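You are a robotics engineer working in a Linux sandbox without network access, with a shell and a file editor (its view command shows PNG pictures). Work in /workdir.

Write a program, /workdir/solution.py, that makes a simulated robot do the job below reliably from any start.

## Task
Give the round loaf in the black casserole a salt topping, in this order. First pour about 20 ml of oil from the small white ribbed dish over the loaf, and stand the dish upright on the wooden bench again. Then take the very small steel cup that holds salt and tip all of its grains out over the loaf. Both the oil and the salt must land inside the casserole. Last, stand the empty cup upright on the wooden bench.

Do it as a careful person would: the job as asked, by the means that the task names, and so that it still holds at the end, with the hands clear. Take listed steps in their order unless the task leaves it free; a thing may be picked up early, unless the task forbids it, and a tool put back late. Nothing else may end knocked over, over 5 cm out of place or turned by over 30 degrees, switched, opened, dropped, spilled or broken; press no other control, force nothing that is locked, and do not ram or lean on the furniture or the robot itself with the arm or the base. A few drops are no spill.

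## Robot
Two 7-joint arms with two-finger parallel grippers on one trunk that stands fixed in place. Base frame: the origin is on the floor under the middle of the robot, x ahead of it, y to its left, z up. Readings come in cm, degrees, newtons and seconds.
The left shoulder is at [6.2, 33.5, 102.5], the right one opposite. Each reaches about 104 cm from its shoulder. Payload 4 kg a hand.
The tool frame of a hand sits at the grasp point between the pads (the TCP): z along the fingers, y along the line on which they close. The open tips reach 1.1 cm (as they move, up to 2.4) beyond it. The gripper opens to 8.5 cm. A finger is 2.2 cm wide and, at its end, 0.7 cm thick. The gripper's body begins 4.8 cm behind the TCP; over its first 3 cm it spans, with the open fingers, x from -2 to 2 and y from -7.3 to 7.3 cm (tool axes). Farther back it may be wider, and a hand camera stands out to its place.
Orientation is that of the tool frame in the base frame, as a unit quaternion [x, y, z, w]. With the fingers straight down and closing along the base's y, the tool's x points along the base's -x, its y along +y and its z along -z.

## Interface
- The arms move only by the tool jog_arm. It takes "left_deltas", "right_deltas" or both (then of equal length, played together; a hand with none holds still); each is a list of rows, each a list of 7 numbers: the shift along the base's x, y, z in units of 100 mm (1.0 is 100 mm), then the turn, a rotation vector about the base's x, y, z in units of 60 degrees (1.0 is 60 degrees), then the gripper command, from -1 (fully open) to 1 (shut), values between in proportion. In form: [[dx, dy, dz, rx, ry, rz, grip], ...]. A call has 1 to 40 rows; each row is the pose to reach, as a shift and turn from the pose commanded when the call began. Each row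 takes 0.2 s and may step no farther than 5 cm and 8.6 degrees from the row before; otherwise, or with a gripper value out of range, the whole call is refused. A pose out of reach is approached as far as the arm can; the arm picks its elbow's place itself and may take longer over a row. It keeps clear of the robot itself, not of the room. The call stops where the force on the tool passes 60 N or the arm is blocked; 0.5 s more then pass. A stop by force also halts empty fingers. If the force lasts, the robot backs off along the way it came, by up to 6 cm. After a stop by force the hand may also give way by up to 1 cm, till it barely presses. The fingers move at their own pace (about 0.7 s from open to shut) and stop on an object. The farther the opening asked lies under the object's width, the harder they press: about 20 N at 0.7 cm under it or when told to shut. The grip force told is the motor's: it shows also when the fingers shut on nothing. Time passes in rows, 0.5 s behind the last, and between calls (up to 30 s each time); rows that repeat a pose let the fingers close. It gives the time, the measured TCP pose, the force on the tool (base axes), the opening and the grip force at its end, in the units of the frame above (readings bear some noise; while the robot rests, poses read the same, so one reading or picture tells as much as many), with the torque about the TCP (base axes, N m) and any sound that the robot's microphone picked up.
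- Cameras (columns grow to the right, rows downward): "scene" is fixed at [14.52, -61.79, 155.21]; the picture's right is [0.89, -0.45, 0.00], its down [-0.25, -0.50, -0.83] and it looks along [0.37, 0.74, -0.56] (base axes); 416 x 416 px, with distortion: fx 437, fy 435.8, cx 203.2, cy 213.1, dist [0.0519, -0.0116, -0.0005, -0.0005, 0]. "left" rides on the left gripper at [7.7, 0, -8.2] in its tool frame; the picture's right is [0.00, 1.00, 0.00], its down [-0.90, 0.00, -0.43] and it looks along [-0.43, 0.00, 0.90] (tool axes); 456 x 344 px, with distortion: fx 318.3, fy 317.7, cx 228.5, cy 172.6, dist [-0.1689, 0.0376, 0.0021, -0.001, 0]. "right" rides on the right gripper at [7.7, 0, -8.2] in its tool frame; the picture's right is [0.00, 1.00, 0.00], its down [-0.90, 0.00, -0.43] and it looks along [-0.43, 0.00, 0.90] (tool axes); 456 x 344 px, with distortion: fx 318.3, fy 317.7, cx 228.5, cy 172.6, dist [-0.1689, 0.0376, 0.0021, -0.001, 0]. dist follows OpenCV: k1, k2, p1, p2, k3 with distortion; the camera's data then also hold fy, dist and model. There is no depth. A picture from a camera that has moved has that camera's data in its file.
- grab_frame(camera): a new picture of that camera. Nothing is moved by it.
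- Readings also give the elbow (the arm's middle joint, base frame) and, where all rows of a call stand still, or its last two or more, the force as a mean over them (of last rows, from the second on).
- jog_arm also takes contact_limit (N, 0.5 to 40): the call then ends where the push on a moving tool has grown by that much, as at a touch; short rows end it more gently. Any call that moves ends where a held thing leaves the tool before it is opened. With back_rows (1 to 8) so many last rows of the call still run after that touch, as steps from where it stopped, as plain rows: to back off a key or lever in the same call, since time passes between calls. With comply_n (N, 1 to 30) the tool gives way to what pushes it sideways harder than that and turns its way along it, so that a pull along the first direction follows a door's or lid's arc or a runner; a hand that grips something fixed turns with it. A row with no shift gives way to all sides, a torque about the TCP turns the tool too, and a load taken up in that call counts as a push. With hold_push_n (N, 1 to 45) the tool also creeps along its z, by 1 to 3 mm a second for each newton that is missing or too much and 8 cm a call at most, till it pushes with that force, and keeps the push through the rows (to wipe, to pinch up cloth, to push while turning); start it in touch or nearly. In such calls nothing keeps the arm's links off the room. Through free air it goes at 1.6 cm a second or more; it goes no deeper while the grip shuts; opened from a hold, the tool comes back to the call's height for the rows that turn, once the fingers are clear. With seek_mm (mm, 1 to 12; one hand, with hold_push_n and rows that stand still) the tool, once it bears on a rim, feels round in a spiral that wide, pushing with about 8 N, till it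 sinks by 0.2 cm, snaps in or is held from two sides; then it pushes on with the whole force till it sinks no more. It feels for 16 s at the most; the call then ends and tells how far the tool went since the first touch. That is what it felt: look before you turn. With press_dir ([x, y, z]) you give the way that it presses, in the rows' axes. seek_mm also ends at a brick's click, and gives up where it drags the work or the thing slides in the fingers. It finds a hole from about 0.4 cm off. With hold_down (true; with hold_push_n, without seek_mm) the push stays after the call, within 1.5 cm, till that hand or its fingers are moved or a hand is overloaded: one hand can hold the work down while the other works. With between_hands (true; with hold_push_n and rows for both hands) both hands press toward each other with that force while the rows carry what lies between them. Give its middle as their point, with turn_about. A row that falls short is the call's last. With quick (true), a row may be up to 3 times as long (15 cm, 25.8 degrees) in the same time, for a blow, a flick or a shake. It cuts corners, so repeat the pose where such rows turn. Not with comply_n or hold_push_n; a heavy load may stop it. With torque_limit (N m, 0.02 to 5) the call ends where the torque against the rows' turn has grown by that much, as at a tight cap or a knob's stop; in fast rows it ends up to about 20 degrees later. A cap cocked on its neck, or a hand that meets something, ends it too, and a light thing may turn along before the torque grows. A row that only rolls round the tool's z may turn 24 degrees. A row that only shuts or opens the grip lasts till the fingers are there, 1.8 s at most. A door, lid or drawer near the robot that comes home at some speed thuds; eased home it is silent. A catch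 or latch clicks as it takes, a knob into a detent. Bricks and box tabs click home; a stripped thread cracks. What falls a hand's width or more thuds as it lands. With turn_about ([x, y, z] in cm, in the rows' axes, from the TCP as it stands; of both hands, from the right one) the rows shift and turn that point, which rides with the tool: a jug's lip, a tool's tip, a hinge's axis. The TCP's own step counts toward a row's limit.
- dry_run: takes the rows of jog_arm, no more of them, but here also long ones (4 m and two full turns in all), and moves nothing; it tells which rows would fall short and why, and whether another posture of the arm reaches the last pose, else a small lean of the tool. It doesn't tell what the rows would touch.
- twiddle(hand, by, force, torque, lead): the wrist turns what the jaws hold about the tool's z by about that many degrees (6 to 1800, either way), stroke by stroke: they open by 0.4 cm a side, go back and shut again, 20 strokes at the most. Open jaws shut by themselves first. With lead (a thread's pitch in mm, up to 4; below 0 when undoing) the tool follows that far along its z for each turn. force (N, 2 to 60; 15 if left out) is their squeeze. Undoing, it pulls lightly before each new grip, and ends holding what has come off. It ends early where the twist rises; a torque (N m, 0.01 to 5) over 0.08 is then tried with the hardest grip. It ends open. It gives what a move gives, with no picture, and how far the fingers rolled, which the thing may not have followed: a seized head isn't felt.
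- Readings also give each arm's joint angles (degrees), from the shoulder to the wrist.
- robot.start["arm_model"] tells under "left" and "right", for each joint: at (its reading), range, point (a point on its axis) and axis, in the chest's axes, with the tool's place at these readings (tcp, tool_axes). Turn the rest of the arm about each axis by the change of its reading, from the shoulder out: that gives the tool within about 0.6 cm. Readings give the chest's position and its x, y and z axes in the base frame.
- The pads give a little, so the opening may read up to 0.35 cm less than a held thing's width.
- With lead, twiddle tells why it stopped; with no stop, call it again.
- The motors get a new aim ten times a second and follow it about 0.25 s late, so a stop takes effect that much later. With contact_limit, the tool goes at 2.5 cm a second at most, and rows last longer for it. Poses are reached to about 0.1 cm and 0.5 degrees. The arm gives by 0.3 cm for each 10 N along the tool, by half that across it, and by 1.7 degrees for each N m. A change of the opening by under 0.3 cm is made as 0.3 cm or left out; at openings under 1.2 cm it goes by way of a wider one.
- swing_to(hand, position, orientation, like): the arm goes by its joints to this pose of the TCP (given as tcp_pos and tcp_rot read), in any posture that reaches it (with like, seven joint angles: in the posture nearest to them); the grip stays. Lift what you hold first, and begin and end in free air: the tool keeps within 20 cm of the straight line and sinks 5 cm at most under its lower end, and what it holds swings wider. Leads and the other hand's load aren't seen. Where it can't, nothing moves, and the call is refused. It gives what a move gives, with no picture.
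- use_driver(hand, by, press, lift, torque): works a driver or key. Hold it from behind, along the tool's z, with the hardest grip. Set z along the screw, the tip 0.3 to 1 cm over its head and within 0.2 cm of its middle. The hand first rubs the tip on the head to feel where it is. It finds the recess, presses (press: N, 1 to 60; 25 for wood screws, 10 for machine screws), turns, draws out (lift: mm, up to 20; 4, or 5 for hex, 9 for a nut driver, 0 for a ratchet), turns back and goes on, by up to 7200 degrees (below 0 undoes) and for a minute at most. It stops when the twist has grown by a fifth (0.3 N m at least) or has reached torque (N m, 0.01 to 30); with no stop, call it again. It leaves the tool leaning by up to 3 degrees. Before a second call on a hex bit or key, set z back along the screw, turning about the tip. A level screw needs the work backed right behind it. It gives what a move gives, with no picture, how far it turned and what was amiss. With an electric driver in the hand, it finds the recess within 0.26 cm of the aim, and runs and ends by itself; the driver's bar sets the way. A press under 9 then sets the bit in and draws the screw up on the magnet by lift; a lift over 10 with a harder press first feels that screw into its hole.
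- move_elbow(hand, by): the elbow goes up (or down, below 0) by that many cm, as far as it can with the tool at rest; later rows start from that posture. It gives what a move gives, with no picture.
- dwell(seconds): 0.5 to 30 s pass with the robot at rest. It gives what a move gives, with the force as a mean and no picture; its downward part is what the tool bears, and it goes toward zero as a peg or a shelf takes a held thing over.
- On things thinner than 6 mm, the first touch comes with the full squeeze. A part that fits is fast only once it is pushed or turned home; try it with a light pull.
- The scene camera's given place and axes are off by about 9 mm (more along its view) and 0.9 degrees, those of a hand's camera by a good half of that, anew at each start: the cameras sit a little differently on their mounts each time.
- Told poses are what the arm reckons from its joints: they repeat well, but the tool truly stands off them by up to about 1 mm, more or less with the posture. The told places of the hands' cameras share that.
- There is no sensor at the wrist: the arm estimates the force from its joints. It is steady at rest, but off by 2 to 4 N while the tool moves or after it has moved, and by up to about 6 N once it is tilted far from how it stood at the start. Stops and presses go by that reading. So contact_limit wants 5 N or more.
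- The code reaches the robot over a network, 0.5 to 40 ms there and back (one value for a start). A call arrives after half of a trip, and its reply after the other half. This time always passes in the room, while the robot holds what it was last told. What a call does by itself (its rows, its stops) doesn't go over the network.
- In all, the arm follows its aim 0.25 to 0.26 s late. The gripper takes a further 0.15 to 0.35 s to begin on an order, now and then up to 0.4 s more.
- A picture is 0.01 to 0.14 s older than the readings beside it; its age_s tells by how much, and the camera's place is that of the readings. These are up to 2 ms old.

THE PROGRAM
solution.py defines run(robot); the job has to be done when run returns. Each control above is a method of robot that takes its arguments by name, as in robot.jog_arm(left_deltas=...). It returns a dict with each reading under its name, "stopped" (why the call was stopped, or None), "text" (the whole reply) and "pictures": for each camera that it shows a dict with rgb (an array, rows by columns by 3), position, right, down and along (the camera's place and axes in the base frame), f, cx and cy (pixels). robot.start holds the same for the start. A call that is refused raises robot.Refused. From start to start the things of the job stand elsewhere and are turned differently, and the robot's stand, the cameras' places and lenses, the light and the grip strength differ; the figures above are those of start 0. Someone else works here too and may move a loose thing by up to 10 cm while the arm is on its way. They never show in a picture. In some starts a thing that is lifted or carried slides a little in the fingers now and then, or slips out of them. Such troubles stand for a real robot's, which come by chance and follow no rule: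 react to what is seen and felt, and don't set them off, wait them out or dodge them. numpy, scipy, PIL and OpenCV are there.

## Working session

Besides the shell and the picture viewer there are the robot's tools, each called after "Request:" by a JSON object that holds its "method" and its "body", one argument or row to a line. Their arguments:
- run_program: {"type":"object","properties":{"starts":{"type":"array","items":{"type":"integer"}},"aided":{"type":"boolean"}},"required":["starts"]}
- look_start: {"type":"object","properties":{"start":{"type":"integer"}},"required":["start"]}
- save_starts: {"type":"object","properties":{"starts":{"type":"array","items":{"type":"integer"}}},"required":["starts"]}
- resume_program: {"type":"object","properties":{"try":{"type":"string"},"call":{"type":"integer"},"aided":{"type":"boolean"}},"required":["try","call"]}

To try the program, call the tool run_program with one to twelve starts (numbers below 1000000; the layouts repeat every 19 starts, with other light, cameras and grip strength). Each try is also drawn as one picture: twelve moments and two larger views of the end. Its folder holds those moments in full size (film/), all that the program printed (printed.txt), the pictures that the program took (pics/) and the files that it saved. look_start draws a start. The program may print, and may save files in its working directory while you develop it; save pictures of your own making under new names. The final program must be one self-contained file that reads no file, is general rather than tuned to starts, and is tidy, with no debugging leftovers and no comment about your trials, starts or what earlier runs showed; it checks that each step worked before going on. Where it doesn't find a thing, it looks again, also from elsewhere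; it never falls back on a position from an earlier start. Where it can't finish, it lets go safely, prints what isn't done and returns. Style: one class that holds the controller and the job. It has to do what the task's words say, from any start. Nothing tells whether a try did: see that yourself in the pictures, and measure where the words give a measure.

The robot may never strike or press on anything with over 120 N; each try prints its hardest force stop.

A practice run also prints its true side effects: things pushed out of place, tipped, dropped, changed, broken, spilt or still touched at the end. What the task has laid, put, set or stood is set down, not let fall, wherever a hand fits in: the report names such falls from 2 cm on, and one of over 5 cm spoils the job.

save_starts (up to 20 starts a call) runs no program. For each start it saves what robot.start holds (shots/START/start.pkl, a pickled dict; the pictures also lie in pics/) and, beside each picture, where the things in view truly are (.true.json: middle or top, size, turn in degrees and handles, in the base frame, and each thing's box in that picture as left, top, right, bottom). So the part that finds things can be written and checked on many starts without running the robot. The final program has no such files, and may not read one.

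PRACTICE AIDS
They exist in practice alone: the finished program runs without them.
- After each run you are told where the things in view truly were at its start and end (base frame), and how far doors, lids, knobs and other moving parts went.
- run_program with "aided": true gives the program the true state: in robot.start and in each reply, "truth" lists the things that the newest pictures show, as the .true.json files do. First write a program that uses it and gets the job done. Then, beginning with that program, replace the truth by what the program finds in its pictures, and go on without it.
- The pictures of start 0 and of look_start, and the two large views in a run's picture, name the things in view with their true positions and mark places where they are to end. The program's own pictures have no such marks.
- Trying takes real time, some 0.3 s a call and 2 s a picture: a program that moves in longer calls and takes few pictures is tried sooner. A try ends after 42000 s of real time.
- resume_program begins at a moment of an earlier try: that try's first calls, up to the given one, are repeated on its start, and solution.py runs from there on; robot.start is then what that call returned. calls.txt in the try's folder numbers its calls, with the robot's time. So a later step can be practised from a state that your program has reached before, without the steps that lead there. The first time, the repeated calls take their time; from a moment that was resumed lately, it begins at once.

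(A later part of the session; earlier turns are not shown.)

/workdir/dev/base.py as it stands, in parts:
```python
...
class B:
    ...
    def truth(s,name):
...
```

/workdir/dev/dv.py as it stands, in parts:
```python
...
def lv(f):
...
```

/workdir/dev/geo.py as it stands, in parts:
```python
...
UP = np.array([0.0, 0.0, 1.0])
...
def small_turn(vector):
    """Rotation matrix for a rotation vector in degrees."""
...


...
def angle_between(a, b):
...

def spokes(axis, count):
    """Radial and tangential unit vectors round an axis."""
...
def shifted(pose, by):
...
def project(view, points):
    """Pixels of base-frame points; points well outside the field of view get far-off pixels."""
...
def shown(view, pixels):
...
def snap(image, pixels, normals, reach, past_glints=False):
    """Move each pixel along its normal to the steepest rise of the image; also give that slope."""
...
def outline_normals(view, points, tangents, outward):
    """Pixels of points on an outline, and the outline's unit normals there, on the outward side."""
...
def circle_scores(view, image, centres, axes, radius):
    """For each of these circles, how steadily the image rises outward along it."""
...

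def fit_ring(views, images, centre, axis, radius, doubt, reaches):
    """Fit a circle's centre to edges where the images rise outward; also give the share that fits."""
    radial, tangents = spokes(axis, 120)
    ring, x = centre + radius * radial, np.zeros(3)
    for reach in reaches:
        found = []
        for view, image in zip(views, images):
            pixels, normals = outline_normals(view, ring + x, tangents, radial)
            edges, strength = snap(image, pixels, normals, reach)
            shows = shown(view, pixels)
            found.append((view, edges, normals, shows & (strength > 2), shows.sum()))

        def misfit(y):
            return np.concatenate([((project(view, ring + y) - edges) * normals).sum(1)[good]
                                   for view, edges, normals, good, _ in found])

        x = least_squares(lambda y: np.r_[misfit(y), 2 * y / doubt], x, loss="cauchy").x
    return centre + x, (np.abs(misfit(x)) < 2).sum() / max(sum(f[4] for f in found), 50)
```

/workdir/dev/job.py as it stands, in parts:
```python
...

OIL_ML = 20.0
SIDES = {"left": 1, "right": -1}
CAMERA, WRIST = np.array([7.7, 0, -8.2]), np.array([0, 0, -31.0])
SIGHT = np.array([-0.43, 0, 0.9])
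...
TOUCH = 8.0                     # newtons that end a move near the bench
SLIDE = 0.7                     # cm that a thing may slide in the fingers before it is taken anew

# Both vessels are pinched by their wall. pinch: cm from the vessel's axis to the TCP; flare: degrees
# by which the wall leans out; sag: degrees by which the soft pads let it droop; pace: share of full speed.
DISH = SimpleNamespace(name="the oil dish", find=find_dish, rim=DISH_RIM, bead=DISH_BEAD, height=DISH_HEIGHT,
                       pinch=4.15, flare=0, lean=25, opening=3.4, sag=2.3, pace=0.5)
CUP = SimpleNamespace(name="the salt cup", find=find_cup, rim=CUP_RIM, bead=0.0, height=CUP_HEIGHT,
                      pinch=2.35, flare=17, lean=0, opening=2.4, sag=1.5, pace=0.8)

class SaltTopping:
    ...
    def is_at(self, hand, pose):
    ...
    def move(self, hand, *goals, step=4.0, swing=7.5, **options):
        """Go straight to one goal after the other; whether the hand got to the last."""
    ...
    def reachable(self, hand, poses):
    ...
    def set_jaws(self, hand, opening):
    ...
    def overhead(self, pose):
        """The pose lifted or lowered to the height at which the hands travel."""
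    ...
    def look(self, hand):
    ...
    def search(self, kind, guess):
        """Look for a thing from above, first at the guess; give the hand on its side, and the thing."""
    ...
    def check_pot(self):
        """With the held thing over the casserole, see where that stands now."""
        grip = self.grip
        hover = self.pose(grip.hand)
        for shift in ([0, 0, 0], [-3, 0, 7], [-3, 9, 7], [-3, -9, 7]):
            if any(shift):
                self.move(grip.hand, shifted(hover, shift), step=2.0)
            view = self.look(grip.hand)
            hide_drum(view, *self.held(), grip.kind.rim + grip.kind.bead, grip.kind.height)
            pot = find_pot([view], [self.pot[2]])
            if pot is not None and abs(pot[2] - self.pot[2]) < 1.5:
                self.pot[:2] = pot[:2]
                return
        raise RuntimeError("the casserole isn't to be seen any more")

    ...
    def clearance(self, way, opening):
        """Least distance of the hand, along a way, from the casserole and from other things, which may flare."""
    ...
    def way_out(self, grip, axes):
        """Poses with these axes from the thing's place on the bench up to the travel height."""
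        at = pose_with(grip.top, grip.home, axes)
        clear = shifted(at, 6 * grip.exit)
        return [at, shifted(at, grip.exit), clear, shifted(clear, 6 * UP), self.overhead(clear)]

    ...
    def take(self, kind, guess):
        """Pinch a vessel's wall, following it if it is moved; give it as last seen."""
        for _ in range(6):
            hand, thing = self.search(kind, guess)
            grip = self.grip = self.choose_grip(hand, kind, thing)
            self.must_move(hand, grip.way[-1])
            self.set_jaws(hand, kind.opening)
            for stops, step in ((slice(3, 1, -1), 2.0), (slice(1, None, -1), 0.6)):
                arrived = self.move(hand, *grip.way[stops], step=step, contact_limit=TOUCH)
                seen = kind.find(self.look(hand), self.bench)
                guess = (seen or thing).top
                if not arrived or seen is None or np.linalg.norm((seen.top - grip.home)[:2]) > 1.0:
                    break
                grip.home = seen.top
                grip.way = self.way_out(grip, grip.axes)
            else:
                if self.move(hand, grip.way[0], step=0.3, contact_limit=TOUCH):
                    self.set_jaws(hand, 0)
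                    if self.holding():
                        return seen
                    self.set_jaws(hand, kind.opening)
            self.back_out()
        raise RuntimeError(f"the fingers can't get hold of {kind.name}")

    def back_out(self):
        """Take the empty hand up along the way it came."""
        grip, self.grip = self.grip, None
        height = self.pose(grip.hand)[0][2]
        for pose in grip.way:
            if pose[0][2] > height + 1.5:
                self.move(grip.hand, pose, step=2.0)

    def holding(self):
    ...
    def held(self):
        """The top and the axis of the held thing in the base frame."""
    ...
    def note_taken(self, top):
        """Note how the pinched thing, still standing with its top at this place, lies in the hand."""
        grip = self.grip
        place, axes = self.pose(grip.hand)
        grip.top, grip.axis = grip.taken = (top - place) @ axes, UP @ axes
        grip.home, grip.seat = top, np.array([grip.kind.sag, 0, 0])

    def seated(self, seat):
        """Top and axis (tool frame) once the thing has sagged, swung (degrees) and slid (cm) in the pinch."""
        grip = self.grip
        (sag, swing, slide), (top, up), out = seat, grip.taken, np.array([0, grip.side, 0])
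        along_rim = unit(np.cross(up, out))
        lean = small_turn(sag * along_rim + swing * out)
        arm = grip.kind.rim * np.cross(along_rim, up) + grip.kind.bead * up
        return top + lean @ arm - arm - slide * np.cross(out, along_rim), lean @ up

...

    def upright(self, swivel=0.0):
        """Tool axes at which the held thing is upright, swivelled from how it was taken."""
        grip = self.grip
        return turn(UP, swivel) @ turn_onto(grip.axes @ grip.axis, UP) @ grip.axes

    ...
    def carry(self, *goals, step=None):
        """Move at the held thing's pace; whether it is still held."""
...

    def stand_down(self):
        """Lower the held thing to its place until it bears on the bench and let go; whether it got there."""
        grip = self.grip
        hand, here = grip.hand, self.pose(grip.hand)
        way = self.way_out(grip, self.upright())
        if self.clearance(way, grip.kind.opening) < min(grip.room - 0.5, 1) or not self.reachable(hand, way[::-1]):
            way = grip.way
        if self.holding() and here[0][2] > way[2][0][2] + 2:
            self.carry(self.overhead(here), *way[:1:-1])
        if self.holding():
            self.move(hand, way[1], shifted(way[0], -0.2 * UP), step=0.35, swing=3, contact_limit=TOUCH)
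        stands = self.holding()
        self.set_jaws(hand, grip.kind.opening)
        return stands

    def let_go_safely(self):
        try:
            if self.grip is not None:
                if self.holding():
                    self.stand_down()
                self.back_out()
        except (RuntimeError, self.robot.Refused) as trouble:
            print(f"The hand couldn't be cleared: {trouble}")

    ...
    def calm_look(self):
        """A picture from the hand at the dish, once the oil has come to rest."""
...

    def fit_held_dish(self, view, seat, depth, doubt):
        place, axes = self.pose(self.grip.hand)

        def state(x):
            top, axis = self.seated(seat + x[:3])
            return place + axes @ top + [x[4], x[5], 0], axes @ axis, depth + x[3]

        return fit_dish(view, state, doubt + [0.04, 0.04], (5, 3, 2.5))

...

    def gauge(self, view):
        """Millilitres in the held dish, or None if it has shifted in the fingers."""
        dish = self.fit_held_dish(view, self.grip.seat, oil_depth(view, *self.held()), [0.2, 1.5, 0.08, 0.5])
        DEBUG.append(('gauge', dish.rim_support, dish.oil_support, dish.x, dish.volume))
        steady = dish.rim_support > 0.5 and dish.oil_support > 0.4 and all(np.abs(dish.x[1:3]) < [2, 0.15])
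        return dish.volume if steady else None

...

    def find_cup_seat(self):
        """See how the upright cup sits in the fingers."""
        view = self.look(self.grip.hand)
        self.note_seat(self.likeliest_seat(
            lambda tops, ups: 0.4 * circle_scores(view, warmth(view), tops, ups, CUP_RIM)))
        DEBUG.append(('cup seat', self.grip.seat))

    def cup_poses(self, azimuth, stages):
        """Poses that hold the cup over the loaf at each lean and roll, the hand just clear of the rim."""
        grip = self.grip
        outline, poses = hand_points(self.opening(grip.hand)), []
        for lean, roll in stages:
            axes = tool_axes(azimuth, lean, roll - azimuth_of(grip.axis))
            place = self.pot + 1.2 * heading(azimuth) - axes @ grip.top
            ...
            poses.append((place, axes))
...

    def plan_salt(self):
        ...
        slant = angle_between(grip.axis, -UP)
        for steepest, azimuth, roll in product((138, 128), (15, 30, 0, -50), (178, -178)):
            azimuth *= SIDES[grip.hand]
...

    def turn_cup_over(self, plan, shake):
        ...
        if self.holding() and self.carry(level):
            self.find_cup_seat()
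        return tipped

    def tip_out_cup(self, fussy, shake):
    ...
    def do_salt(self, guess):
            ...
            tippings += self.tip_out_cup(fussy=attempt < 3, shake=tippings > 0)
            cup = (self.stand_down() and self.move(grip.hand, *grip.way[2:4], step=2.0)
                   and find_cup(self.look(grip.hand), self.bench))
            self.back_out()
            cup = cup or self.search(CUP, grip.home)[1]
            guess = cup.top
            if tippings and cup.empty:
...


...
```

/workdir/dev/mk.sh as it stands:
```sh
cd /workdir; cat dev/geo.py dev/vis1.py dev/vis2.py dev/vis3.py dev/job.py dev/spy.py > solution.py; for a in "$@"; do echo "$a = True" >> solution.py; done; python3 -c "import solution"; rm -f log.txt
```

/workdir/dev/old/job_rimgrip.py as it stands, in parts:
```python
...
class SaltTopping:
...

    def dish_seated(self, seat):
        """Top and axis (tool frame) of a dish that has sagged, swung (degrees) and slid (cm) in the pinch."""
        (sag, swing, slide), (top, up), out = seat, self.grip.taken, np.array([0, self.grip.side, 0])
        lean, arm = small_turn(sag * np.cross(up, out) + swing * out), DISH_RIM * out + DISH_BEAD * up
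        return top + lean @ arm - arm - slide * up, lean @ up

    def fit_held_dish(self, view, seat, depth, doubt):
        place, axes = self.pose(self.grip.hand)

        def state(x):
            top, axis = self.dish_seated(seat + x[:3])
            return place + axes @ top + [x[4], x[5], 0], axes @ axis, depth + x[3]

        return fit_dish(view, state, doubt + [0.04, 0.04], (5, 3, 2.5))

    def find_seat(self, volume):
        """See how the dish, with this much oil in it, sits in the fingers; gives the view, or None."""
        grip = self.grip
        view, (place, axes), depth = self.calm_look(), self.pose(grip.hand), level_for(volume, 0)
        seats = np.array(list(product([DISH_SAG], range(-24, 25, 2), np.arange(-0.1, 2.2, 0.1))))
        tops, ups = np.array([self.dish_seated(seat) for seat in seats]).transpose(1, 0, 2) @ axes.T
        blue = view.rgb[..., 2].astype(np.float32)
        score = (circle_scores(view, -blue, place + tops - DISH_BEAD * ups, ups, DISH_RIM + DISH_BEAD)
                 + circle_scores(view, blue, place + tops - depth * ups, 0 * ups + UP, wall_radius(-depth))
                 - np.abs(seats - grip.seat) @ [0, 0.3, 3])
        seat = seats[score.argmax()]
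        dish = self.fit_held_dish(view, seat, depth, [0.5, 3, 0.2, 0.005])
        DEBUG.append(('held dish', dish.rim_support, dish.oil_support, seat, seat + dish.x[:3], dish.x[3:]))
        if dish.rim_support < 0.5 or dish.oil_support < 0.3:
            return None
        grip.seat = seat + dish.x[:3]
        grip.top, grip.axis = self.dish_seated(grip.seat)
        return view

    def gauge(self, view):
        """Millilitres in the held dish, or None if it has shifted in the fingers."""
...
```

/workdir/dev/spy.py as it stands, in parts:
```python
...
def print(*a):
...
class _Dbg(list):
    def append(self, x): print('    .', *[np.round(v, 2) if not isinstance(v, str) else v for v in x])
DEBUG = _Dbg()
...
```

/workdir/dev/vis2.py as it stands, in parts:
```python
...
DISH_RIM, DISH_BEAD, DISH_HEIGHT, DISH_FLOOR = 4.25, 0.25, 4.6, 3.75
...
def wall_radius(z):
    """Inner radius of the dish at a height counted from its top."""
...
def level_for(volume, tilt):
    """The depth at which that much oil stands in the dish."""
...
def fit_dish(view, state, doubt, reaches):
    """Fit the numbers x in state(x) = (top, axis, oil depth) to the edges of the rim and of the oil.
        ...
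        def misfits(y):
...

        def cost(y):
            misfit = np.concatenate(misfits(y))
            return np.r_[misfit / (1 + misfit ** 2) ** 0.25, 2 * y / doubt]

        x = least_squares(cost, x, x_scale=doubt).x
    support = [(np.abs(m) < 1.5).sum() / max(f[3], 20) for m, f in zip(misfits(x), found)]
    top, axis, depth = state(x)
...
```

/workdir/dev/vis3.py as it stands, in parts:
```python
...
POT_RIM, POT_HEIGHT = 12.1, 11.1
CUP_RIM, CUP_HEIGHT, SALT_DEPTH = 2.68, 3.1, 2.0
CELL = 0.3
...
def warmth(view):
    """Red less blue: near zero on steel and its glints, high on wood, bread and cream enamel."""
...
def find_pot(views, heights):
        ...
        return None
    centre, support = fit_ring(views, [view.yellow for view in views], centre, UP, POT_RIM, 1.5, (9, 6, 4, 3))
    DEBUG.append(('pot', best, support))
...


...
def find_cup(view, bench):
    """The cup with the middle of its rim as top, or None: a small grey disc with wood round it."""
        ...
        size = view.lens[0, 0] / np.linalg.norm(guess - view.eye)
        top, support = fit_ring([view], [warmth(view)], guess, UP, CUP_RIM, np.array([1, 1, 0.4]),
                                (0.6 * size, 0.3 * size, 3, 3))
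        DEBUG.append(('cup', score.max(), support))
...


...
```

Request:
{"method": "run_program", "body": {
  "starts": [32,20,22,23,28],
  "aided": true
}}

```text
start 32: the program ran to its end; ended at 76 s after 49 calls; force stops 0; side effects: lid cup tipped; spilled 4 ml or g; lid cup was dropped, not set down; something was spilt; picture: runs/023_start32/film.png
truly, at the start (base frame, cm): oil dish middle [60.3, -7.9, 89.3], turned -53.0 degrees; casserole middle [57.0, 12.0, 92.6], turned 0.0 degrees; steel measuring cup middle [49.6, 32.5, 88.5], turned 57.0 degrees; jar lid middle [50.4, 47.0, 102.7], turned -90.0 degrees; sourdough loaf middle [56.9, 12.0, 91.0]; process poster board middle [79.7, 5.6, 123.0], turned -90.0 degrees
truly, at the end (base frame, cm): oil dish middle [60.3, -7.9, 89.3], turned -53.0 degrees; casserole middle [57.0, 12.0, 92.6], turned 0.0 degrees; steel measuring cup middle [49.9, 26.5, 89.2], turned 10.0 degrees; jar lid middle [50.4, 47.0, 102.7], turned -90.0 degrees; sourdough loaf middle [56.9, 12.0, 91.0]; wide starter jar middle [50.4, 47.0, 95.2], turned -90.0 degrees; cream mug middle [61.0, 45.4, 102.5], turned 100.0 degrees; small ribbed bowl lid middle [63.6, 41.9, 96.9], turned -90.0 degrees; process poster board middle [79.7, 5.6, 123.0], turned -90.0 degrees; small ribbed bowl middle [63.6, 41.9, 92.2], turned -90.0 degrees
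2.8 0.84 0.0 [0.1] False LOST

start 20: the program ran to its end; ended at 507 s after 287 calls; force stops 0; side effects: none; picture: runs/023_start20/film.png
truly, at the start (base frame, cm): oil dish middle [55.7, -13.8, 89.3], turned -70.0 degrees; casserole middle [52.0, 7.0, 92.6], turned 0.0 degrees; steel measuring cup middle [40.4, 31.0, 88.5], turned 25.0 degrees; jar lid middle [45.4, 42.0, 102.7], turned -90.0 degrees; sourdough loaf middle [51.9, 7.0, 91.0]; cream mug middle [56.0, 40.4, 102.5], turned 100.0 degrees; process poster board middle [74.7, 0.6, 123.0], turned -90.0 degrees; wide starter jar middle [45.4, 42.0, 95.2], turned -90.0 degrees; small ribbed bowl lid middle [58.6, 36.9, 96.9], turned -90.0 degrees; small ribbed bowl middle [58.6, 36.9, 92.2], turned -90.0 degrees
truly, at the end (base frame, cm): oil dish middle [55.7, -13.8, 89.3], turned -70.0 degrees; casserole middle [52.0, 7.0, 92.6], turned 0.0 degrees; timber bench top [58.0, -55.0, 87.0], turned -90.0 degrees; steel measuring cup middle [46.5, 31.7, 88.5], turned -18.0 degrees; jar lid middle [45.4, 42.0, 102.7], turned -90.0 degrees; cream mug middle [56.0, 40.4, 102.5], turned 100.0 degrees; wide starter jar middle [45.4, 42.0, 95.2], turned -90.0 degrees; small ribbed bowl lid middle [58.6, 36.9, 96.9], turned -90.0 degrees; small ribbed bowl middle [58.6, 36.9, 92.2], turned -90.0 degrees; salt jar lid middle [51.7, -47.0, 94.7], turned -90.0 degrees; sourdough loaf middle [51.9, 7.0, 91.0]; small sieve middle [45.7, -71.6, 106.5], turned -149.0 degrees; salt jar middle [51.7, -47.0, 91.1], turned -90.0 degrees; red box lid middle [57.5, -71.9, 109.5], turned -95.0 degrees; recipe sign middle [71.6, -32.7, 104.0], turned -90.0 degrees; flour tub lid middle [52.6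, -74.2, 104.7], turned -95.0 degrees
5.6 0.75 0.69 [0.0, 0.1, 0.3, 0.3] True GRAINS| 5.5 0.87 0.75 [0.1, 0.3, 0.3, 0.3] True | 2.0 0.84 0.75 [0.1, 0.1, 0.2, 0.2] True | 1.9 0.87 0.81 [0.2, 0.2, 0.3, 0.3] True | 1.7 0.72 0.69 [0.1, 0.0, 0.2, 0.3] True | 1.9 0.87 0.81 [0.1, 0.1, 0.1, 0.3] True |

start 22: the program ran to its end; ended at 502 s after 283 calls; force stops 0; side effects: none; picture: runs/023_start22/film.png
truly, at the start (base frame, cm): oil dish middle [40.7, -22.7, 89.3], turned 35.0 degrees; casserole middle [52.0, 2.0, 92.6], turned 0.0 degrees; timber bench top [58.0, -60.0, 87.0], turned -90.0 degrees; steel measuring cup middle [41.9, 24.4, 88.5], turned -80.0 degrees; jar lid middle [45.4, 37.0, 102.7], turned -90.0 degrees; cream mug middle [56.0, 35.4, 102.5], turned 100.0 degrees; wide starter jar middle [45.4, 37.0, 95.2], turned -90.0 degrees; sourdough loaf middle [51.9, 2.0, 91.0]; small ribbed bowl lid middle [58.6, 31.9, 96.9], turned -90.0 degrees; process poster board middle [74.7, -4.4, 123.0], turned -90.0 degrees; small ribbed bowl middle [58.6, 31.9, 92.2], turned -90.0 degrees
truly, at the end (base frame, cm): oil dish middle [40.7, -22.7, 89.3], turned 35.0 degrees; casserole middle [52.0, 2.0, 92.6], turned 0.0 degrees; timber bench top [58.0, -60.0, 87.0], turned -90.0 degrees; steel measuring cup middle [49.7, 21.6, 88.5], turned -149.0 degrees; jar lid middle [45.4, 37.0, 102.7], turned -90.0 degrees; cream mug middle [56.0, 35.4, 102.5], turned 100.0 degrees; small ribbed bowl lid middle [58.6, 31.9, 96.9], turned -90.0 degrees; wide starter jar middle [45.4, 37.0, 95.2], turned -90.0 degrees; small ribbed bowl middle [58.6, 31.9, 92.2], turned -90.0 degrees; sourdough loaf middle [51.9, 2.0, 91.0]; salt jar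 lid middle [51.7, -52.0, 94.7], turned -90.0 degrees; salt jar middle [51.7, -52.0, 91.1], turned -90.0 degrees; small sieve middle [45.7, -76.6, 106.5], turned -149.0 degrees; process poster board middle [74.7, -4.4, 123.0], turned -90.0 degrees; recipe sign middle [71.6, -37.7, 104.0], turned -90.0 degrees; red box lid middle [57.5, -76.9, 109.5], turned -95.0 degrees
4.7 0.85 0.6 [0.1, 0.1, 0.4, 0.7] True GRAINS| 4.1 0.75 0.68 [0.1, 0.1, 0.2, 0.2] True | 2.8 0.8 0.68 [0.1, 0.1, 0.2, 0.2] True | 2.8 0.85 0.72 [0.1, 0.1, 0.0, 0.3] True | 2.7 0.85 0.85 [0.1, 0.1, 0.1, 0.1] True | 2.7 0.85 0.72 [0.1, 0.0, 0.1, 0.3] True |

start 23: the program ran to its end; ended at 496 s after 283 calls; force stops 0; side effects: none; picture: runs/023_start23/film.png
truly, at the start (base frame, cm): oil dish middle [53.2, -35.3, 89.3], turned -103.0 degrees; casserole middle [57.0, 7.0, 92.6], turned 0.0 degrees; steel measuring cup middle [45.6, 31.2, 88.5], turned -121.0 degrees; jar lid middle [50.4, 42.0, 102.7], turned -90.0 degrees; cream mug middle [61.0, 40.4, 102.5], turned 100.0 degrees; wide starter jar middle [50.4, 42.0, 95.2], turned -90.0 degrees; sourdough loaf middle [56.9, 7.0, 91.0]; small ribbed bowl lid middle [63.6, 36.9, 96.9], turned -90.0 degrees
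truly, at the end (base frame, cm): oil dish middle [53.2, -35.3, 89.3], turned -103.0 degrees; casserole middle [57.0, 7.0, 92.6], turned 0.0 degrees; timber bench top [63.0, -55.0, 87.0], turned -90.0 degrees; steel measuring cup middle [46.9, 23.7, 88.5], turned -173.0 degrees; jar lid middle [50.4, 42.0, 102.7], turned -90.0 degrees; cream mug middle [61.0, 40.4, 102.5], turned 100.0 degrees; wide starter jar middle [50.4, 42.0, 95.2], turned -90.0 degrees; small ribbed bowl lid middle [63.6, 36.9, 96.9], turned -90.0 degrees; sourdough loaf middle [56.9, 7.0, 91.0]; small ribbed bowl middle [63.6, 36.9, 92.2], turned -90.0 degrees; salt jar lid middle [56.7, -47.0, 94.7], turned -90.0 degrees; small sieve middle [50.7, -71.6, 106.5], turned -149.0 degrees; salt jar middle [56.7, -47.0, 91.1], turned -90.0 degrees; process poster board middle [79.7, 0.6, 123.0], turned -90.0 degrees; flour tub lid middle [57.6, -74.2, 104.7], turned -95.0 degrees
3.8 0.8 0.67 [0.1, 0.1, 0.3, 0.3] True GRAINS| 3.9 0.83 0.83 [0.1, 0.1, 0.1, 0.1] True | 3.8 0.83 0.83 [0.1, 0.0, 0.1, 0.0] True | 3.1 0.8 0.67 [0.1, 0.1, 0.3, 0.3] True GRAINS| 3.0 0.9 0.7 [0.0, 0.1, 0.3, 0.3] True | 2.9 0.77 0.67 [0.1, 0.2, 0.4, 0.4] True |

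start 28: the program ran to its end; ended at 480 s after 273 calls; force stops 0; side effects: none; picture: runs/023_start28/film.png
truly, at the start (base frame, cm): oil dish middle [46.9, -30.5, 89.3], turned -110.0 degrees; casserole middle [57.0, 7.0, 92.6], turned 0.0 degrees; timber bench top [63.0, -55.0, 87.0], turned -90.0 degrees; steel measuring cup middle [46.4, 26.0, 88.5], turned -11.0 degrees; jar lid middle [50.4, 42.0, 102.7], turned -90.0 degrees; cream mug middle [61.0, 40.4, 102.5], turned 100.0 degrees; sourdough loaf middle [56.9, 7.0, 91.0]; wide starter jar middle [50.4, 42.0, 95.2], turned -90.0 degrees; process poster board middle [79.7, 0.6, 123.0], turned -90.0 degrees; small ribbed bowl lid middle [63.6, 36.9, 96.9], turned -90.0 degrees
truly, at the end (base frame, cm): oil dish middle [46.9, -30.5, 89.3], turned -110.0 degrees; casserole middle [57.0, 7.0, 92.6], turned 0.0 degrees; timber bench top [63.0, -55.0, 87.0], turned -90.0 degrees; steel measuring cup middle [47.2, 24.3, 88.5], turned -117.0 degrees; jar lid middle [50.4, 42.0, 102.7], turned -90.0 degrees; cream mug middle [61.0, 40.4, 102.5], turned 100.0 degrees; wide starter jar middle [50.4, 42.0, 95.2], turned -90.0 degrees; small ribbed bowl lid middle [63.6, 36.9, 96.9], turned -90.0 degrees; sourdough loaf middle [56.9, 7.0, 91.0]; small ribbed bowl middle [63.6, 36.9, 92.2], turned -90.0 degrees; salt jar lid middle [56.7, -47.0, 94.7], turned -90.0 degrees; small sieve middle [50.7, -71.6, 106.5], turned -149.0 degrees; salt jar middle [56.7, -47.0, 91.1], turned -90.0 degrees; red box lid middle [62.5, -71.9, 109.5], turned -95.0 degrees; flour tub lid middle [57.6, -74.2, 104.7], turned -95.0 degrees; process poster board middle [79.7, 0.6, 123.0], turned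 -90.0 degrees
3.2 0.75 0.68 [0.0, 0.1, 0.2, 0.3] True GRAINS| 2.6 0.8 0.65 [0.1, 0.2, 0.2, 0.4] True | 2.4 0.85 0.65 [0.1, 0.2, 0.5, 0.6] True | 3.1 0.8 0.68 [0.3, 0.3, 0.5, 0.5] True | 3.0 0.8 0.68 [0.0, 0.2, 0.2, 0.4] True | 3.0 0.85 0.75 [0.1, 0.1, 0.1, 0.1] True |
```

```bash
cd /workdir && python3 - <<'EOF'
s=open('dev/geo.py').read()
i=s.index("def fit_ring(")
s=s[:i]+'''def fit_ring(views, images, centre, axis, radius, doubt, reaches, lean_doubt=0.001):
    """Fit a circle to edges where the images rise outward; gives its centre, axis and the share that fits."""
    radial, tangents = spokes(axis, 120)
    x, doubt = np.zeros(6), np.r_[np.ones(3) * doubt, [lean_doubt] * 3]

    def ring(y):
        return centre + y[:3] + radius * radial @ small_turn(y[3:]).T

    for reach in reaches:
        found = []
        for view, image in zip(views, images):
            pixels, normals = outline_normals(view, ring(x), tangents, radial)
            edges, strength = snap(image, pixels, normals, reach)
            shows = shown(view, pixels)
            found.append((view, edges, normals, shows & (strength > 2), shows.sum()))

        def misfit(y):
            return np.concatenate([((project(view, ring(y)) - edges) * normals).sum(1)[good]
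                                   for view, edges, normals, good, _ in found])

        x = least_squares(lambda y: np.r_[soften(misfit(y)), 2 * y / doubt], x, x_scale=doubt).x
    support = (np.abs(misfit(x)) < 2).sum() / max(sum(f[4] for f in found), 50)
    return centre + x[:3], small_turn(x[3:]) @ axis, support
'''
s=s.replace('''def fit_ring(''','''def soften(misfit):
    """Misfits in pixels, the large ones shrunk so that stray edges pull little."""
    return misfit / (1 + misfit ** 2) ** 0.25


def fit_ring(''')
open('dev/geo.py','w').write(s)
s=open('dev/vis2.py').read()
s=s.replace('''        def cost(y):
            misfit = np.concatenate(misfits(y))
            return np.r_[misfit / (1 + misfit ** 2) ** 0.25, 2 * y / doubt]

        x = least_squares(cost, x, x_scale=doubt).x
''','''        x = least_squares(lambda y: np.r_[soften(np.concatenate(misfits(y))), 2 * y / doubt], x, x_scale=doubt).x
''')
open('dev/vis2.py','w').write(s)
s=open('dev/vis3.py').read()
s=s.replace("centre, support = fit_ring(","centre, _, support = fit_ring(").replace("top, support = fit_ring([view], [warmth(view)], guess, UP, CUP_RIM, np.array([1, 1, 0.4]),\n                                (","top, _, support = fit_ring([view], [warmth(view)], guess, UP, CUP_RIM, [1, 1, 0.4],\n                                   (")
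s+='''

def fit_held_cup(view, top, axis):
    """The top and the axis of a cup that has shifted a little from these, and the share of its rim that fits."""
    image = warmth(view) + MIX * view.rgb[..., 0]
    shifts = np.mgrid[-1.6:1.61:0.16, -1.6:1.61:0.16, -2.1:0.61:0.3].reshape(3, -1).T
    scores = circle_scores(view, image, top + shifts, 0 * shifts + axis, CUP_RIM)
    guess = top + shifts[(scores - 2 * np.linalg.norm(shifts, axis=1)).argmax()]
    return fit_ring([view], [image], guess, axis, CUP_RIM, 0.5, (7, 4, 3), lean_doubt=LD)
MIX, LD = 0.3, 8
'''
open('dev/vis3.py','w').write(s)
EOF
cat > dev/t27.py <<'EOF'
exec(open('dev/dv.py').read())
import time
data=[]
for d in sorted(glob.glob('runs/02[123]_*')):
    for f in sorted(glob.glob(d+'/p*.pkl')):
        v=lv(f); T=v.truth.get('steel measuring cup')
        if v.who[0]=='find_cup_seat' and T and v.opening>0.2: data.append((f,v,T))
print(len(data), data[0][2])
for MIX,LD in ((0,8),(0.3,8),(1,8),(0.3,3),(0.3,0.01)):
    E=[];t0=time.time()
    for f,v,T in data[::2]:
        t,a=v.grip.taken; top,ax,sup=fit_held_cup(v,v.tcp+v.tool@t,v.tool@a)
        E.append([*(top-1.33*ax-T['centre']),angle_between(ax,UP)-T['tilt'],sup,v.tcp[2]])
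    E=np.array(E); print('==',MIX,LD,round((time.time()-t0)/len(E),2))
    for n,m in(('bench',E[:,5]<100),('level',abs(E[:,5]-105)<4),('hover',E[:,5]>110)):
        print(n,m.sum(),E[m,:5].mean(0),E[m,:5].std(0),np.abs(E[m,:4]).max(0),E[m,4].min().round(2))
EOF
python3 dev/t27.py
```

```text
175 {'name': 'steel measuring cup', 'centre': [49.9, 24.5, 94.4], 'size': [5.4, 5.3, 3.1], 'yaw': -108.0, 'tilt': 2, 'foot_top_z': [92.8, 96.1]}
== 0 8 0.08
bench 42 [ 0.06 -0.03  0.02 -0.06  0.98] [0.08 0.07 0.08 0.62 0.04] [0.22 0.16 0.19 1.33] 0.84
level 39 [ 0.09  0.1  -0.14  2.07  0.95] [0.11 0.28 0.32 1.69 0.06] [0.39 1.18 1.44 5.88] 0.75
hover 7 [ 0.14  0.07 -0.01  1.25  0.96] [0.08 0.05 0.06 0.91 0.02] [0.27 0.13 0.09 2.7 ] 0.93
== 0.3 8 0.08
bench 42 [ 0.08 -0.01 -0.04  0.76  0.95] [0.08 0.12 0.12 1.02 0.07] [0.28 0.42 0.47 2.83] 0.75
level 39 [ 0.1   0.11 -0.16  2.84  0.94] [0.08 0.09 0.09 1.64 0.05] [0.32 0.28 0.31 5.45] 0.81
hover 7 [ 0.17  0.15 -0.12  1.64  0.98] [0.1  0.09 0.08 1.28 0.02] [0.3  0.26 0.27 3.85] 0.94
== 1 8 0.08
bench 42 [ 0.08  0.05 -0.09  1.47  0.92] [0.12 0.14 0.15 1.83 0.07] [0.59 0.54 0.78 4.7 ] 0.73
level 39 [ 0.07  0.12 -0.18  2.17  0.91] [0.14 0.13 0.22 3.21 0.07] [ 0.44  0.47  0.73 10.57] 0.75
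hover 7 [ 0.18  0.26 -0.23  1.39  0.96] [0.08 0.15 0.25 1.6  0.06] [0.32 0.62 0.82 4.33] 0.81
== 0.3 3 0.08
bench 42 [ 0.06 -0.01 -0.02 -0.11  0.94] [0.07 0.11 0.11 0.82 0.07] [0.2  0.3  0.41 2.39] 0.75
level 39 [ 0.02  0.11 -0.12 -0.29  0.89] [0.12 0.08 0.15 2.89 0.1 ] [ 0.38  0.27  0.49 10.7 ] 0.7
hover 7 [ 0.15  0.14 -0.09  0.58  0.96] [0.1  0.09 0.07 0.56 0.03] [0.28 0.28 0.17 1.57] 0.91
== 0.3 0.01 0.08
bench 42 [ 0.05  0.01  0.01 -1.46  0.92] [0.09 0.14 0.19 1.49 0.08] [0.42 0.41 0.76 8.36] 0.72
level 39 [-0.08  0.16 -0.07 -3.74  0.82] [0.16 0.1  0.29 4.2  0.11] [ 0.48  0.43  0.74 13.82] 0.64
hover 7 [ 0.15  0.17 -0.07 -1.61  0.92] [0.17 0.17 0.2  1.76 0.08] [0.35 0.42 0.39 5.25] 0.73
```

```bash
cd /workdir && python3 - <<'EOF'
s=open('dev/vis3.py').read()
s=s.replace("    image = warmth(view) + MIX * view.rgb[..., 0]\n","    image = warmth(view) + 0.25 * view.rgb[..., 0]\n").replace("lean_doubt=LD)\nMIX, LD = 0.3, 8\n","lean_doubt=6)\n")
s=s.replace("2.68, 3.1, 2.0","2.68, 3.1, 2.25")
open('dev/vis3.py','w').write(s)

s=open('dev/job.py').read()
s=s.replace("flare=17, lean=0, opening=2.4, sag=1.5, pace=0.8","flare=17, lean=28, opening=2.4, pace=0.8").replace("opening=3.4, sag=2.3, pace=0.5","opening=3.4, pace=0.5")
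s=s.replace('''# Both vessels are pinched by their wall. pinch: cm from the vessel's axis to the TCP; flare: degrees
# by which the wall leans out; sag: degrees by which the soft pads let it droop; pace: share of full speed.''','''# Both vessels are pinched by their wall. pinch: cm from the vessel's axis to the pads; flare: degrees by
# which the wall leans out; lean: degrees by which the fingers slant along it; pace: share of full speed.''')
s=s.replace("OIL_ML = 20.0\n","OIL_ML = 20.0\nDISH_SAG = 2.3                  # degrees by which the soft pads let the pinched dish droop\n")
s=s.replace("return [at, shifted(at, grip.exit), clear,","return [at, shifted(at, 0.7 * grip.exit), clear,")
old=s[s.index("            for stops, step in ((slice(3, 1, -1)"):s.index("            self.back_out()\n        raise RuntimeError(f\"the fingers can't get hold")]
new='''            for stops, step in ((slice(3, 1, -1), 2.0), (slice(1, 2), 0.6)):
                arrived = self.move(hand, *grip.way[stops], step=step, contact_limit=TOUCH)
                seen = kind.find(self.look(hand), self.bench)
                guess = (seen or thing).top
                if not arrived or seen is None or np.linalg.norm((seen.top - grip.home)[:2]) > 1.0:
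                    break
                grip.home = seen.top
                grip.way = self.way_out(grip, grip.axes)
            else:
                if self.pinch():
                    return seen
'''
s=s.replace(old,new)
s=s.replace('''    def back_out(self):''','''    def pinch(self):
        """Close up on the wall, slide down it so that nothing is swept between, and shut; whether that holds."""
        grip = self.grip
        for pose, opening in ((grip.way[1], 1.2), (grip.way[0], 0)):
            self.move(grip.hand, pose, step=0.25, contact_limit=TOUCH)
            if not self.is_at(grip.hand, pose):
                break
            self.set_jaws(grip.hand, opening)
        if not self.holding():
            self.set_jaws(grip.hand, grip.kind.opening)
        return self.holding()

    def back_out(self):''')
old=s[s.index("    def seated(self, seat):"):s.index("    def upright(self")]
s=s.replace(old,"")
s=s.replace("        grip.home, grip.seat = top, np.array([grip.kind.sag, 0, 0])\n","        grip.home = top\n")
old=s[s.index("    def stand_down(self):"):s.index("    def let_go_safely")]
new='''    def way_down(self):
        """The way to the bench with the held thing upright, or as it was taken if the hand has no room for that."""
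        grip = self.grip
        way = self.way_out(grip, self.upright())
        if self.clearance(way, grip.kind.opening) > min(grip.room - 0.5, 1) and self.reachable(grip.hand, way[::-1]):
            return way
        return self.way_out(grip, grip.axes)

    def stand_down(self):
        """Lower the held thing to its place on the bench and let go; whether it got there."""
        grip, way = self.grip, self.way_down()
        hand, here = grip.hand, self.pose(grip.hand)
        if self.holding() and here[0][2] > way[2][0][2] + 2:
            self.carry(self.overhead(here), *way[:1:-1])
        if self.holding() and self.move(hand, shifted(way[0], 2 * grip.exit), step=0.5, contact_limit=TOUCH):
            if grip.kind is CUP and self.find_cup_seat():
                way = self.way_down()
            self.move(hand, way[0], step=0.25, swing=3, contact_limit=TOUCH)
        stands = self.holding()
        self.set_jaws(hand, grip.kind.opening)
        return stands

'''
s=s.replace(old,new)
old=s[s.index("    def fit_held_dish("):s.index("    def gauge(")]
new='''    def dish_seated(self, seat):
        """Top and axis (tool frame) of a dish that has sagged, swung (degrees) and slid (cm) in the pinch."""
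        (sag, swing, slide), (top, up), out = seat, self.grip.taken, np.array([0, self.grip.side, 0])
        lean, arm = small_turn(sag * np.cross(up, out) + swing * out), DISH_RIM * out + DISH_BEAD * up
        return top + lean @ arm - arm - slide * up, lean @ up

    def fit_held_dish(self, view, seat, depth, doubt):
        place, axes = self.pose(self.grip.hand)

        def state(x):
            top, axis = self.dish_seated(seat + x[:3])
            return place + axes @ top + [x[4], x[5], 0], axes @ axis, depth + x[3]

        return fit_dish(view, state, doubt + [0.04, 0.04], (5, 3, 2.5))

    def find_dish_seat(self, volume):
        """See how the dish, with this much oil in it, sits in the fingers; gives the view, or None."""
        grip = self.grip
        view, (place, axes), depth = self.calm_look(), self.pose(grip.hand), level_for(volume, 0)
        seats = np.array(list(product([DISH_SAG], range(-24, 25, 2), np.arange(-0.1, 2.2, 0.1))))
        tops, ups = np.array([self.dish_seated(seat) for seat in seats]).transpose(1, 0, 2) @ axes.T
        blue = view.rgb[..., 2].astype(np.float32)
        score = (circle_scores(view, -blue, place + tops - DISH_BEAD * ups, ups, DISH_RIM + DISH_BEAD)
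                 + circle_scores(view, blue, place + tops - depth * ups, 0 * ups + UP, wall_radius(-depth))
                 - np.abs(seats - grip.seat) @ [0, 0.3, 3])
        seat = seats[score.argmax()]
        dish = self.fit_held_dish(view, seat, depth, [0.5, 3, 0.2, 0.005])
        DEBUG.append(('held dish', dish.rim_support, dish.oil_support, seat, seat + dish.x[:3], dish.x[3:]))
        if dish.rim_support < 0.5 or dish.oil_support < 0.3:
            return None
        grip.seat = seat + dish.x[:3]
        grip.top, grip.axis = self.dish_seated(grip.seat)
        return view

'''
s=s.replace(old,new)
s=s.replace('''        grip = self.grip

        def sits_well():
            view = self.find_dish_seat(volume)''','''        grip = self.grip
        grip.seat = np.array([DISH_SAG, 0, 0])

        def sits_well():
            view = self.find_dish_seat(volume)''')
old=s[s.index("    def find_cup_seat(self):"):s.index("    def cup_poses(")]
new='''    def find_cup_seat(self):
        """See how the upright cup sits in the fingers; whether it could be made out."""
        grip = self.grip
        place, axes = self.pose(grip.hand)
        top, axis, support = fit_held_cup(self.look(grip.hand), *self.held())
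        if support > 0.6:
            grip.top, grip.axis = (top - place) @ axes, axis @ axes
        DEBUG.append(('cup seat', support, np.linalg.norm(grip.top - grip.taken[0]), angle_between(grip.axis, grip.taken[1])))
        return support > 0.6

'''
s=s.replace(old,new)
s=s.replace('''            self.find_cup_seat()
            return not (fussy and grip.seat[2] > SLIDE)
''','''            return self.find_cup_seat() and np.linalg.norm(grip.top - grip.taken[0]) < SLIDE or not fussy
''')
s=s.replace('''            cup = (self.stand_down() and self.move(grip.hand, *grip.way[2:4], step=2.0)
                   and find_cup(self.look(grip.hand), self.bench))
            self.back_out()
            cup = cup or self.search(CUP, grip.home)[1]
''','''            self.stand_down()
            self.back_out()
            cup = self.search(CUP, grip.home)[1]
''')
s=s.replace("product((138, 128),","product((140, 128),")
open('dev/job.py','w').write(s)
EOF
sh dev/mk.sh SALT_ONLY
```

```text
(no output)
```

Request:
{"method": "run_program", "body": {
  "starts": [32,20,22,23,28,0],
  "aided": true
}}

```text
start 32: the program ran to its end; ended at 98 s after 52 calls; force stops 0; side effects: none; picture: runs/024_start32/film.png
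truly, at the start (base frame, cm): oil dish middle [60.3, -7.9, 89.3], turned -53.0 degrees; casserole middle [57.0, 12.0, 92.6], turned 0.0 degrees; steel measuring cup middle [49.6, 32.5, 88.5], turned 57.0 degrees; jar lid middle [50.4, 47.0, 102.7], turned -90.0 degrees; sourdough loaf middle [56.9, 12.0, 91.0]; process poster board middle [79.7, 5.6, 123.0], turned -90.0 degrees
truly, at the end (base frame, cm): oil dish middle [60.3, -7.9, 89.3], turned -53.0 degrees; casserole middle [57.0, 12.0, 92.6], turned 0.0 degrees; timber bench top [63.0, -50.0, 87.0], turned -90.0 degrees; steel measuring cup middle [49.7, 32.3, 88.5], turned 57.0 degrees; jar lid middle [50.4, 47.0, 102.7], turned -90.0 degrees; wide starter jar middle [50.4, 47.0, 95.2], turned -90.0 degrees; small sieve middle [50.7, -66.6, 106.5], turned -149.0 degrees; cream mug middle [61.0, 45.4, 102.5], turned 100.0 degrees; salt jar lid middle [56.7, -42.0, 94.7], turned -90.0 degrees; small ribbed bowl lid middle [63.6, 41.9, 96.9], turned -90.0 degrees; salt jar middle [56.7, -42.0, 91.1], turned -90.0 degrees; flour tub lid middle [57.6, -69.2, 104.7], turned -95.0 degrees; small bran box middle [62.6, -66.9, 107.4], turned -95.0 degrees; small ribbed bowl middle [63.6, 41.9, 92.2], turned -90.0 degrees
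The salt is tipped out; the empty cup stands on the bench.
Not done: pour the oil; stand the dish on the bench

start 20: the program ran to its end; ended at 97 s after 52 calls; force stops 0; side effects: none; picture: runs/024_start20/film.png
truly, at the start (base frame, cm): oil dish middle [55.7, -13.8, 89.3], turned -70.0 degrees; casserole middle [52.0, 7.0, 92.6], turned 0.0 degrees; steel measuring cup middle [40.4, 31.0, 88.5], turned 25.0 degrees; jar lid middle [45.4, 42.0, 102.7], turned -90.0 degrees; sourdough loaf middle [51.9, 7.0, 91.0]; cream mug middle [56.0, 40.4, 102.5], turned 100.0 degrees; process poster board middle [74.7, 0.6, 123.0], turned -90.0 degrees; wide starter jar middle [45.4, 42.0, 95.2], turned -90.0 degrees; small ribbed bowl lid middle [58.6, 36.9, 96.9], turned -90.0 degrees; small ribbed bowl middle [58.6, 36.9, 92.2], turned -90.0 degrees
truly, at the end (base frame, cm): oil dish middle [55.7, -13.8, 89.3], turned -70.0 degrees; casserole middle [52.0, 7.0, 92.6], turned 0.0 degrees; timber bench top [58.0, -55.0, 87.0], turned -90.0 degrees; steel measuring cup middle [40.4, 30.9, 88.5], turned 25.0 degrees; jar lid middle [45.4, 42.0, 102.7], turned -90.0 degrees; cream mug middle [56.0, 40.4, 102.5], turned 100.0 degrees; wide starter jar middle [45.4, 42.0, 95.2], turned -90.0 degrees; salt jar lid middle [51.7, -47.0, 94.7], turned -90.0 degrees; small sieve middle [45.7, -71.6, 106.5], turned -149.0 degrees; small ribbed bowl lid middle [58.6, 36.9, 96.9], turned -90.0 degrees; salt jar middle [51.7, -47.0, 91.1], turned -90.0 degrees; small ribbed bowl middle [58.6, 36.9, 92.2], turned -90.0 degrees; red box lid middle [57.5, -71.9, 109.5], turned -95.0 degrees; recipe sign middle [71.6, -32.7, 104.0], turned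 -90.0 degrees; flour tub lid middle [52.6, -74.2, 104.7], turned -95.0 degrees; small bran box middle [57.5, -71.9, 107.4], turned -95.0 degrees
The salt is tipped out; the empty cup stands on the bench.
Not done: pour the oil; stand the dish on the bench

start 22: the program ran to its end; ended at 96 s after 52 calls; force stops 0; side effects: none; picture: runs/024_start22/film.png
truly, at the start (base frame, cm): oil dish middle [40.7, -22.7, 89.3], turned 35.0 degrees; casserole middle [52.0, 2.0, 92.6], turned 0.0 degrees; timber bench top [58.0, -60.0, 87.0], turned -90.0 degrees; steel measuring cup middle [41.9, 24.4, 88.5], turned -80.0 degrees; jar lid middle [45.4, 37.0, 102.7], turned -90.0 degrees; cream mug middle [56.0, 35.4, 102.5], turned 100.0 degrees; wide starter jar middle [45.4, 37.0, 95.2], turned -90.0 degrees; sourdough loaf middle [51.9, 2.0, 91.0]; small ribbed bowl lid middle [58.6, 31.9, 96.9], turned -90.0 degrees; process poster board middle [74.7, -4.4, 123.0], turned -90.0 degrees; small ribbed bowl middle [58.6, 31.9, 92.2], turned -90.0 degrees
truly, at the end (base frame, cm): oil dish middle [40.7, -22.7, 89.3], turned 35.0 degrees; casserole middle [52.0, 2.0, 92.6], turned 0.0 degrees; timber bench top [58.0, -60.0, 87.0], turned -90.0 degrees; steel measuring cup middle [41.8, 24.2, 88.5], turned -87.0 degrees; jar lid middle [45.4, 37.0, 102.7], turned -90.0 degrees; wide starter jar middle [45.4, 37.0, 95.2], turned -90.0 degrees; cream mug middle [56.0, 35.4, 102.5], turned 100.0 degrees; salt jar lid middle [51.7, -52.0, 94.7], turned -90.0 degrees; small ribbed bowl lid middle [58.6, 31.9, 96.9], turned -90.0 degrees; salt jar middle [51.7, -52.0, 91.1], turned -90.0 degrees; small sieve middle [45.7, -76.6, 106.5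], turned -149.0 degrees; recipe sign middle [71.6, -37.7, 104.0], turned -90.0 degrees; small ribbed bowl middle [58.6, 31.9, 92.2], turned -90.0 degrees; red box lid middle [57.5, -76.9, 109.5], turned -95.0 degrees
The salt is tipped out; the empty cup stands on the bench.
Not done: pour the oil; stand the dish on the bench

start 23: the program ran to its end; ended at 96 s after 52 calls; force stops 0; side effects: none; picture: runs/024_start23/film.png
truly, at the start (base frame, cm): oil dish middle [53.2, -35.3, 89.3], turned -103.0 degrees; casserole middle [57.0, 7.0, 92.6], turned 0.0 degrees; steel measuring cup middle [45.6, 31.2, 88.5], turned -121.0 degrees; jar lid middle [50.4, 42.0, 102.7], turned -90.0 degrees; cream mug middle [61.0, 40.4, 102.5], turned 100.0 degrees; wide starter jar middle [50.4, 42.0, 95.2], turned -90.0 degrees; sourdough loaf middle [56.9, 7.0, 91.0]; small ribbed bowl lid middle [63.6, 36.9, 96.9], turned -90.0 degrees
truly, at the end (base frame, cm): oil dish middle [53.2, -35.3, 89.3], turned -103.0 degrees; casserole middle [57.0, 7.0, 92.6], turned 0.0 degrees; timber bench top [63.0, -55.0, 87.0], turned -90.0 degrees; steel measuring cup middle [45.5, 31.0, 88.5], turned -124.0 degrees; jar lid middle [50.4, 42.0, 102.7], turned -90.0 degrees; wide starter jar middle [50.4, 42.0, 95.2], turned -90.0 degrees; cream mug middle [61.0, 40.4, 102.5], turned 100.0 degrees; salt jar lid middle [56.7, -47.0, 94.7], turned -90.0 degrees; small sieve middle [50.7, -71.6, 106.5], turned -149.0 degrees; small ribbed bowl lid middle [63.6, 36.9, 96.9], turned -90.0 degrees; salt jar middle [56.7, -47.0, 91.1], turned -90.0 degrees; small ribbed bowl middle [63.6, 36.9, 92.2], turned -90.0 degrees; flour tub lid middle [57.6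, -74.2, 104.7], turned -95.0 degrees
The salt is tipped out; the empty cup stands on the bench.
Not done: pour the oil; stand the dish on the bench

start 28: the program ran to its end; ended at 96 s after 52 calls; force stops 0; side effects: none; picture: runs/024_start28/film.png
truly, at the start (base frame, cm): oil dish middle [46.9, -30.5, 89.3], turned -110.0 degrees; casserole middle [57.0, 7.0, 92.6], turned 0.0 degrees; timber bench top [63.0, -55.0, 87.0], turned -90.0 degrees; steel measuring cup middle [46.4, 26.0, 88.5], turned -11.0 degrees; jar lid middle [50.4, 42.0, 102.7], turned -90.0 degrees; cream mug middle [61.0, 40.4, 102.5], turned 100.0 degrees; sourdough loaf middle [56.9, 7.0, 91.0]; wide starter jar middle [50.4, 42.0, 95.2], turned -90.0 degrees; process poster board middle [79.7, 0.6, 123.0], turned -90.0 degrees; small ribbed bowl lid middle [63.6, 36.9, 96.9], turned -90.0 degrees
truly, at the end (base frame, cm): oil dish middle [46.9, -30.5, 89.3], turned -110.0 degrees; casserole middle [57.0, 7.0, 92.6], turned 0.0 degrees; timber bench top [63.0, -55.0, 87.0], turned -90.0 degrees; steel measuring cup middle [46.5, 25.7, 88.5], turned -17.0 degrees; jar lid middle [50.4, 42.0, 102.7], turned -90.0 degrees; wide starter jar middle [50.4, 42.0, 95.2], turned -90.0 degrees; cream mug middle [61.0, 40.4, 102.5], turned 100.0 degrees; salt jar lid middle [56.7, -47.0, 94.7], turned -90.0 degrees; small sieve middle [50.7, -71.6, 106.5], turned -149.0 degrees; small ribbed bowl lid middle [63.6, 36.9, 96.9], turned -90.0 degrees; salt jar middle [56.7, -47.0, 91.1], turned -90.0 degrees; red box lid middle [62.5, -71.9, 109.5], turned -95.0 degrees; small ribbed bowl middle [63.6, 36.9, 92.2], turned -90.0 degrees; flour tub lid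 middle [57.6, -74.2, 104.7], turned -95.0 degrees
The salt is tipped out; the empty cup stands on the bench.
Not done: pour the oil; stand the dish on the bench

start 0: the program ran to its end; ended at 95 s after 52 calls; force stops 0; side effects: none; picture: runs/024_start0/film.png
truly, at the start (base frame, cm): oil dish middle [51.4, -25.1, 89.3], turned -65.0 degrees; casserole middle [57.0, 2.0, 92.6], turned 0.0 degrees; steel measuring cup middle [49.9, 26.3, 88.5], turned -107.0 degrees; jar lid middle [50.4, 37.0, 102.7], turned -90.0 degrees; cream mug middle [61.0, 35.4, 102.5], turned 100.0 degrees; wide starter jar middle [50.4, 37.0, 95.2], turned -90.0 degrees; sourdough loaf middle [56.9, 2.0, 91.0]; small ribbed bowl lid middle [63.6, 31.9, 96.9], turned -90.0 degrees
truly, at the end (base frame, cm): oil dish middle [51.4, -25.1, 89.3], turned -65.0 degrees; casserole middle [57.0, 2.0, 92.6], turned 0.0 degrees; timber bench top [63.0, -60.0, 87.0], turned -90.0 degrees; steel measuring cup middle [49.9, 26.1, 88.5], turned -109.0 degrees; jar lid middle [50.4, 37.0, 102.7], turned -90.0 degrees; wide starter jar middle [50.4, 37.0, 95.2], turned -90.0 degrees; cream mug middle [61.0, 35.4, 102.5], turned 100.0 degrees; salt jar lid middle [56.7, -52.0, 94.7], turned -90.0 degrees; small ribbed bowl lid middle [63.6, 31.9, 96.9], turned -90.0 degrees; salt jar middle [56.7, -52.0, 91.1], turned -90.0 degrees; recipe sign middle [76.6, -37.7, 104.0], turned -90.0 degrees; small ribbed bowl middle [63.6, 31.9, 92.2], turned -90.0 degrees
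The salt is tipped out; the empty cup stands on the bench.
Not done: pour the oil; stand the dish on the bench
```

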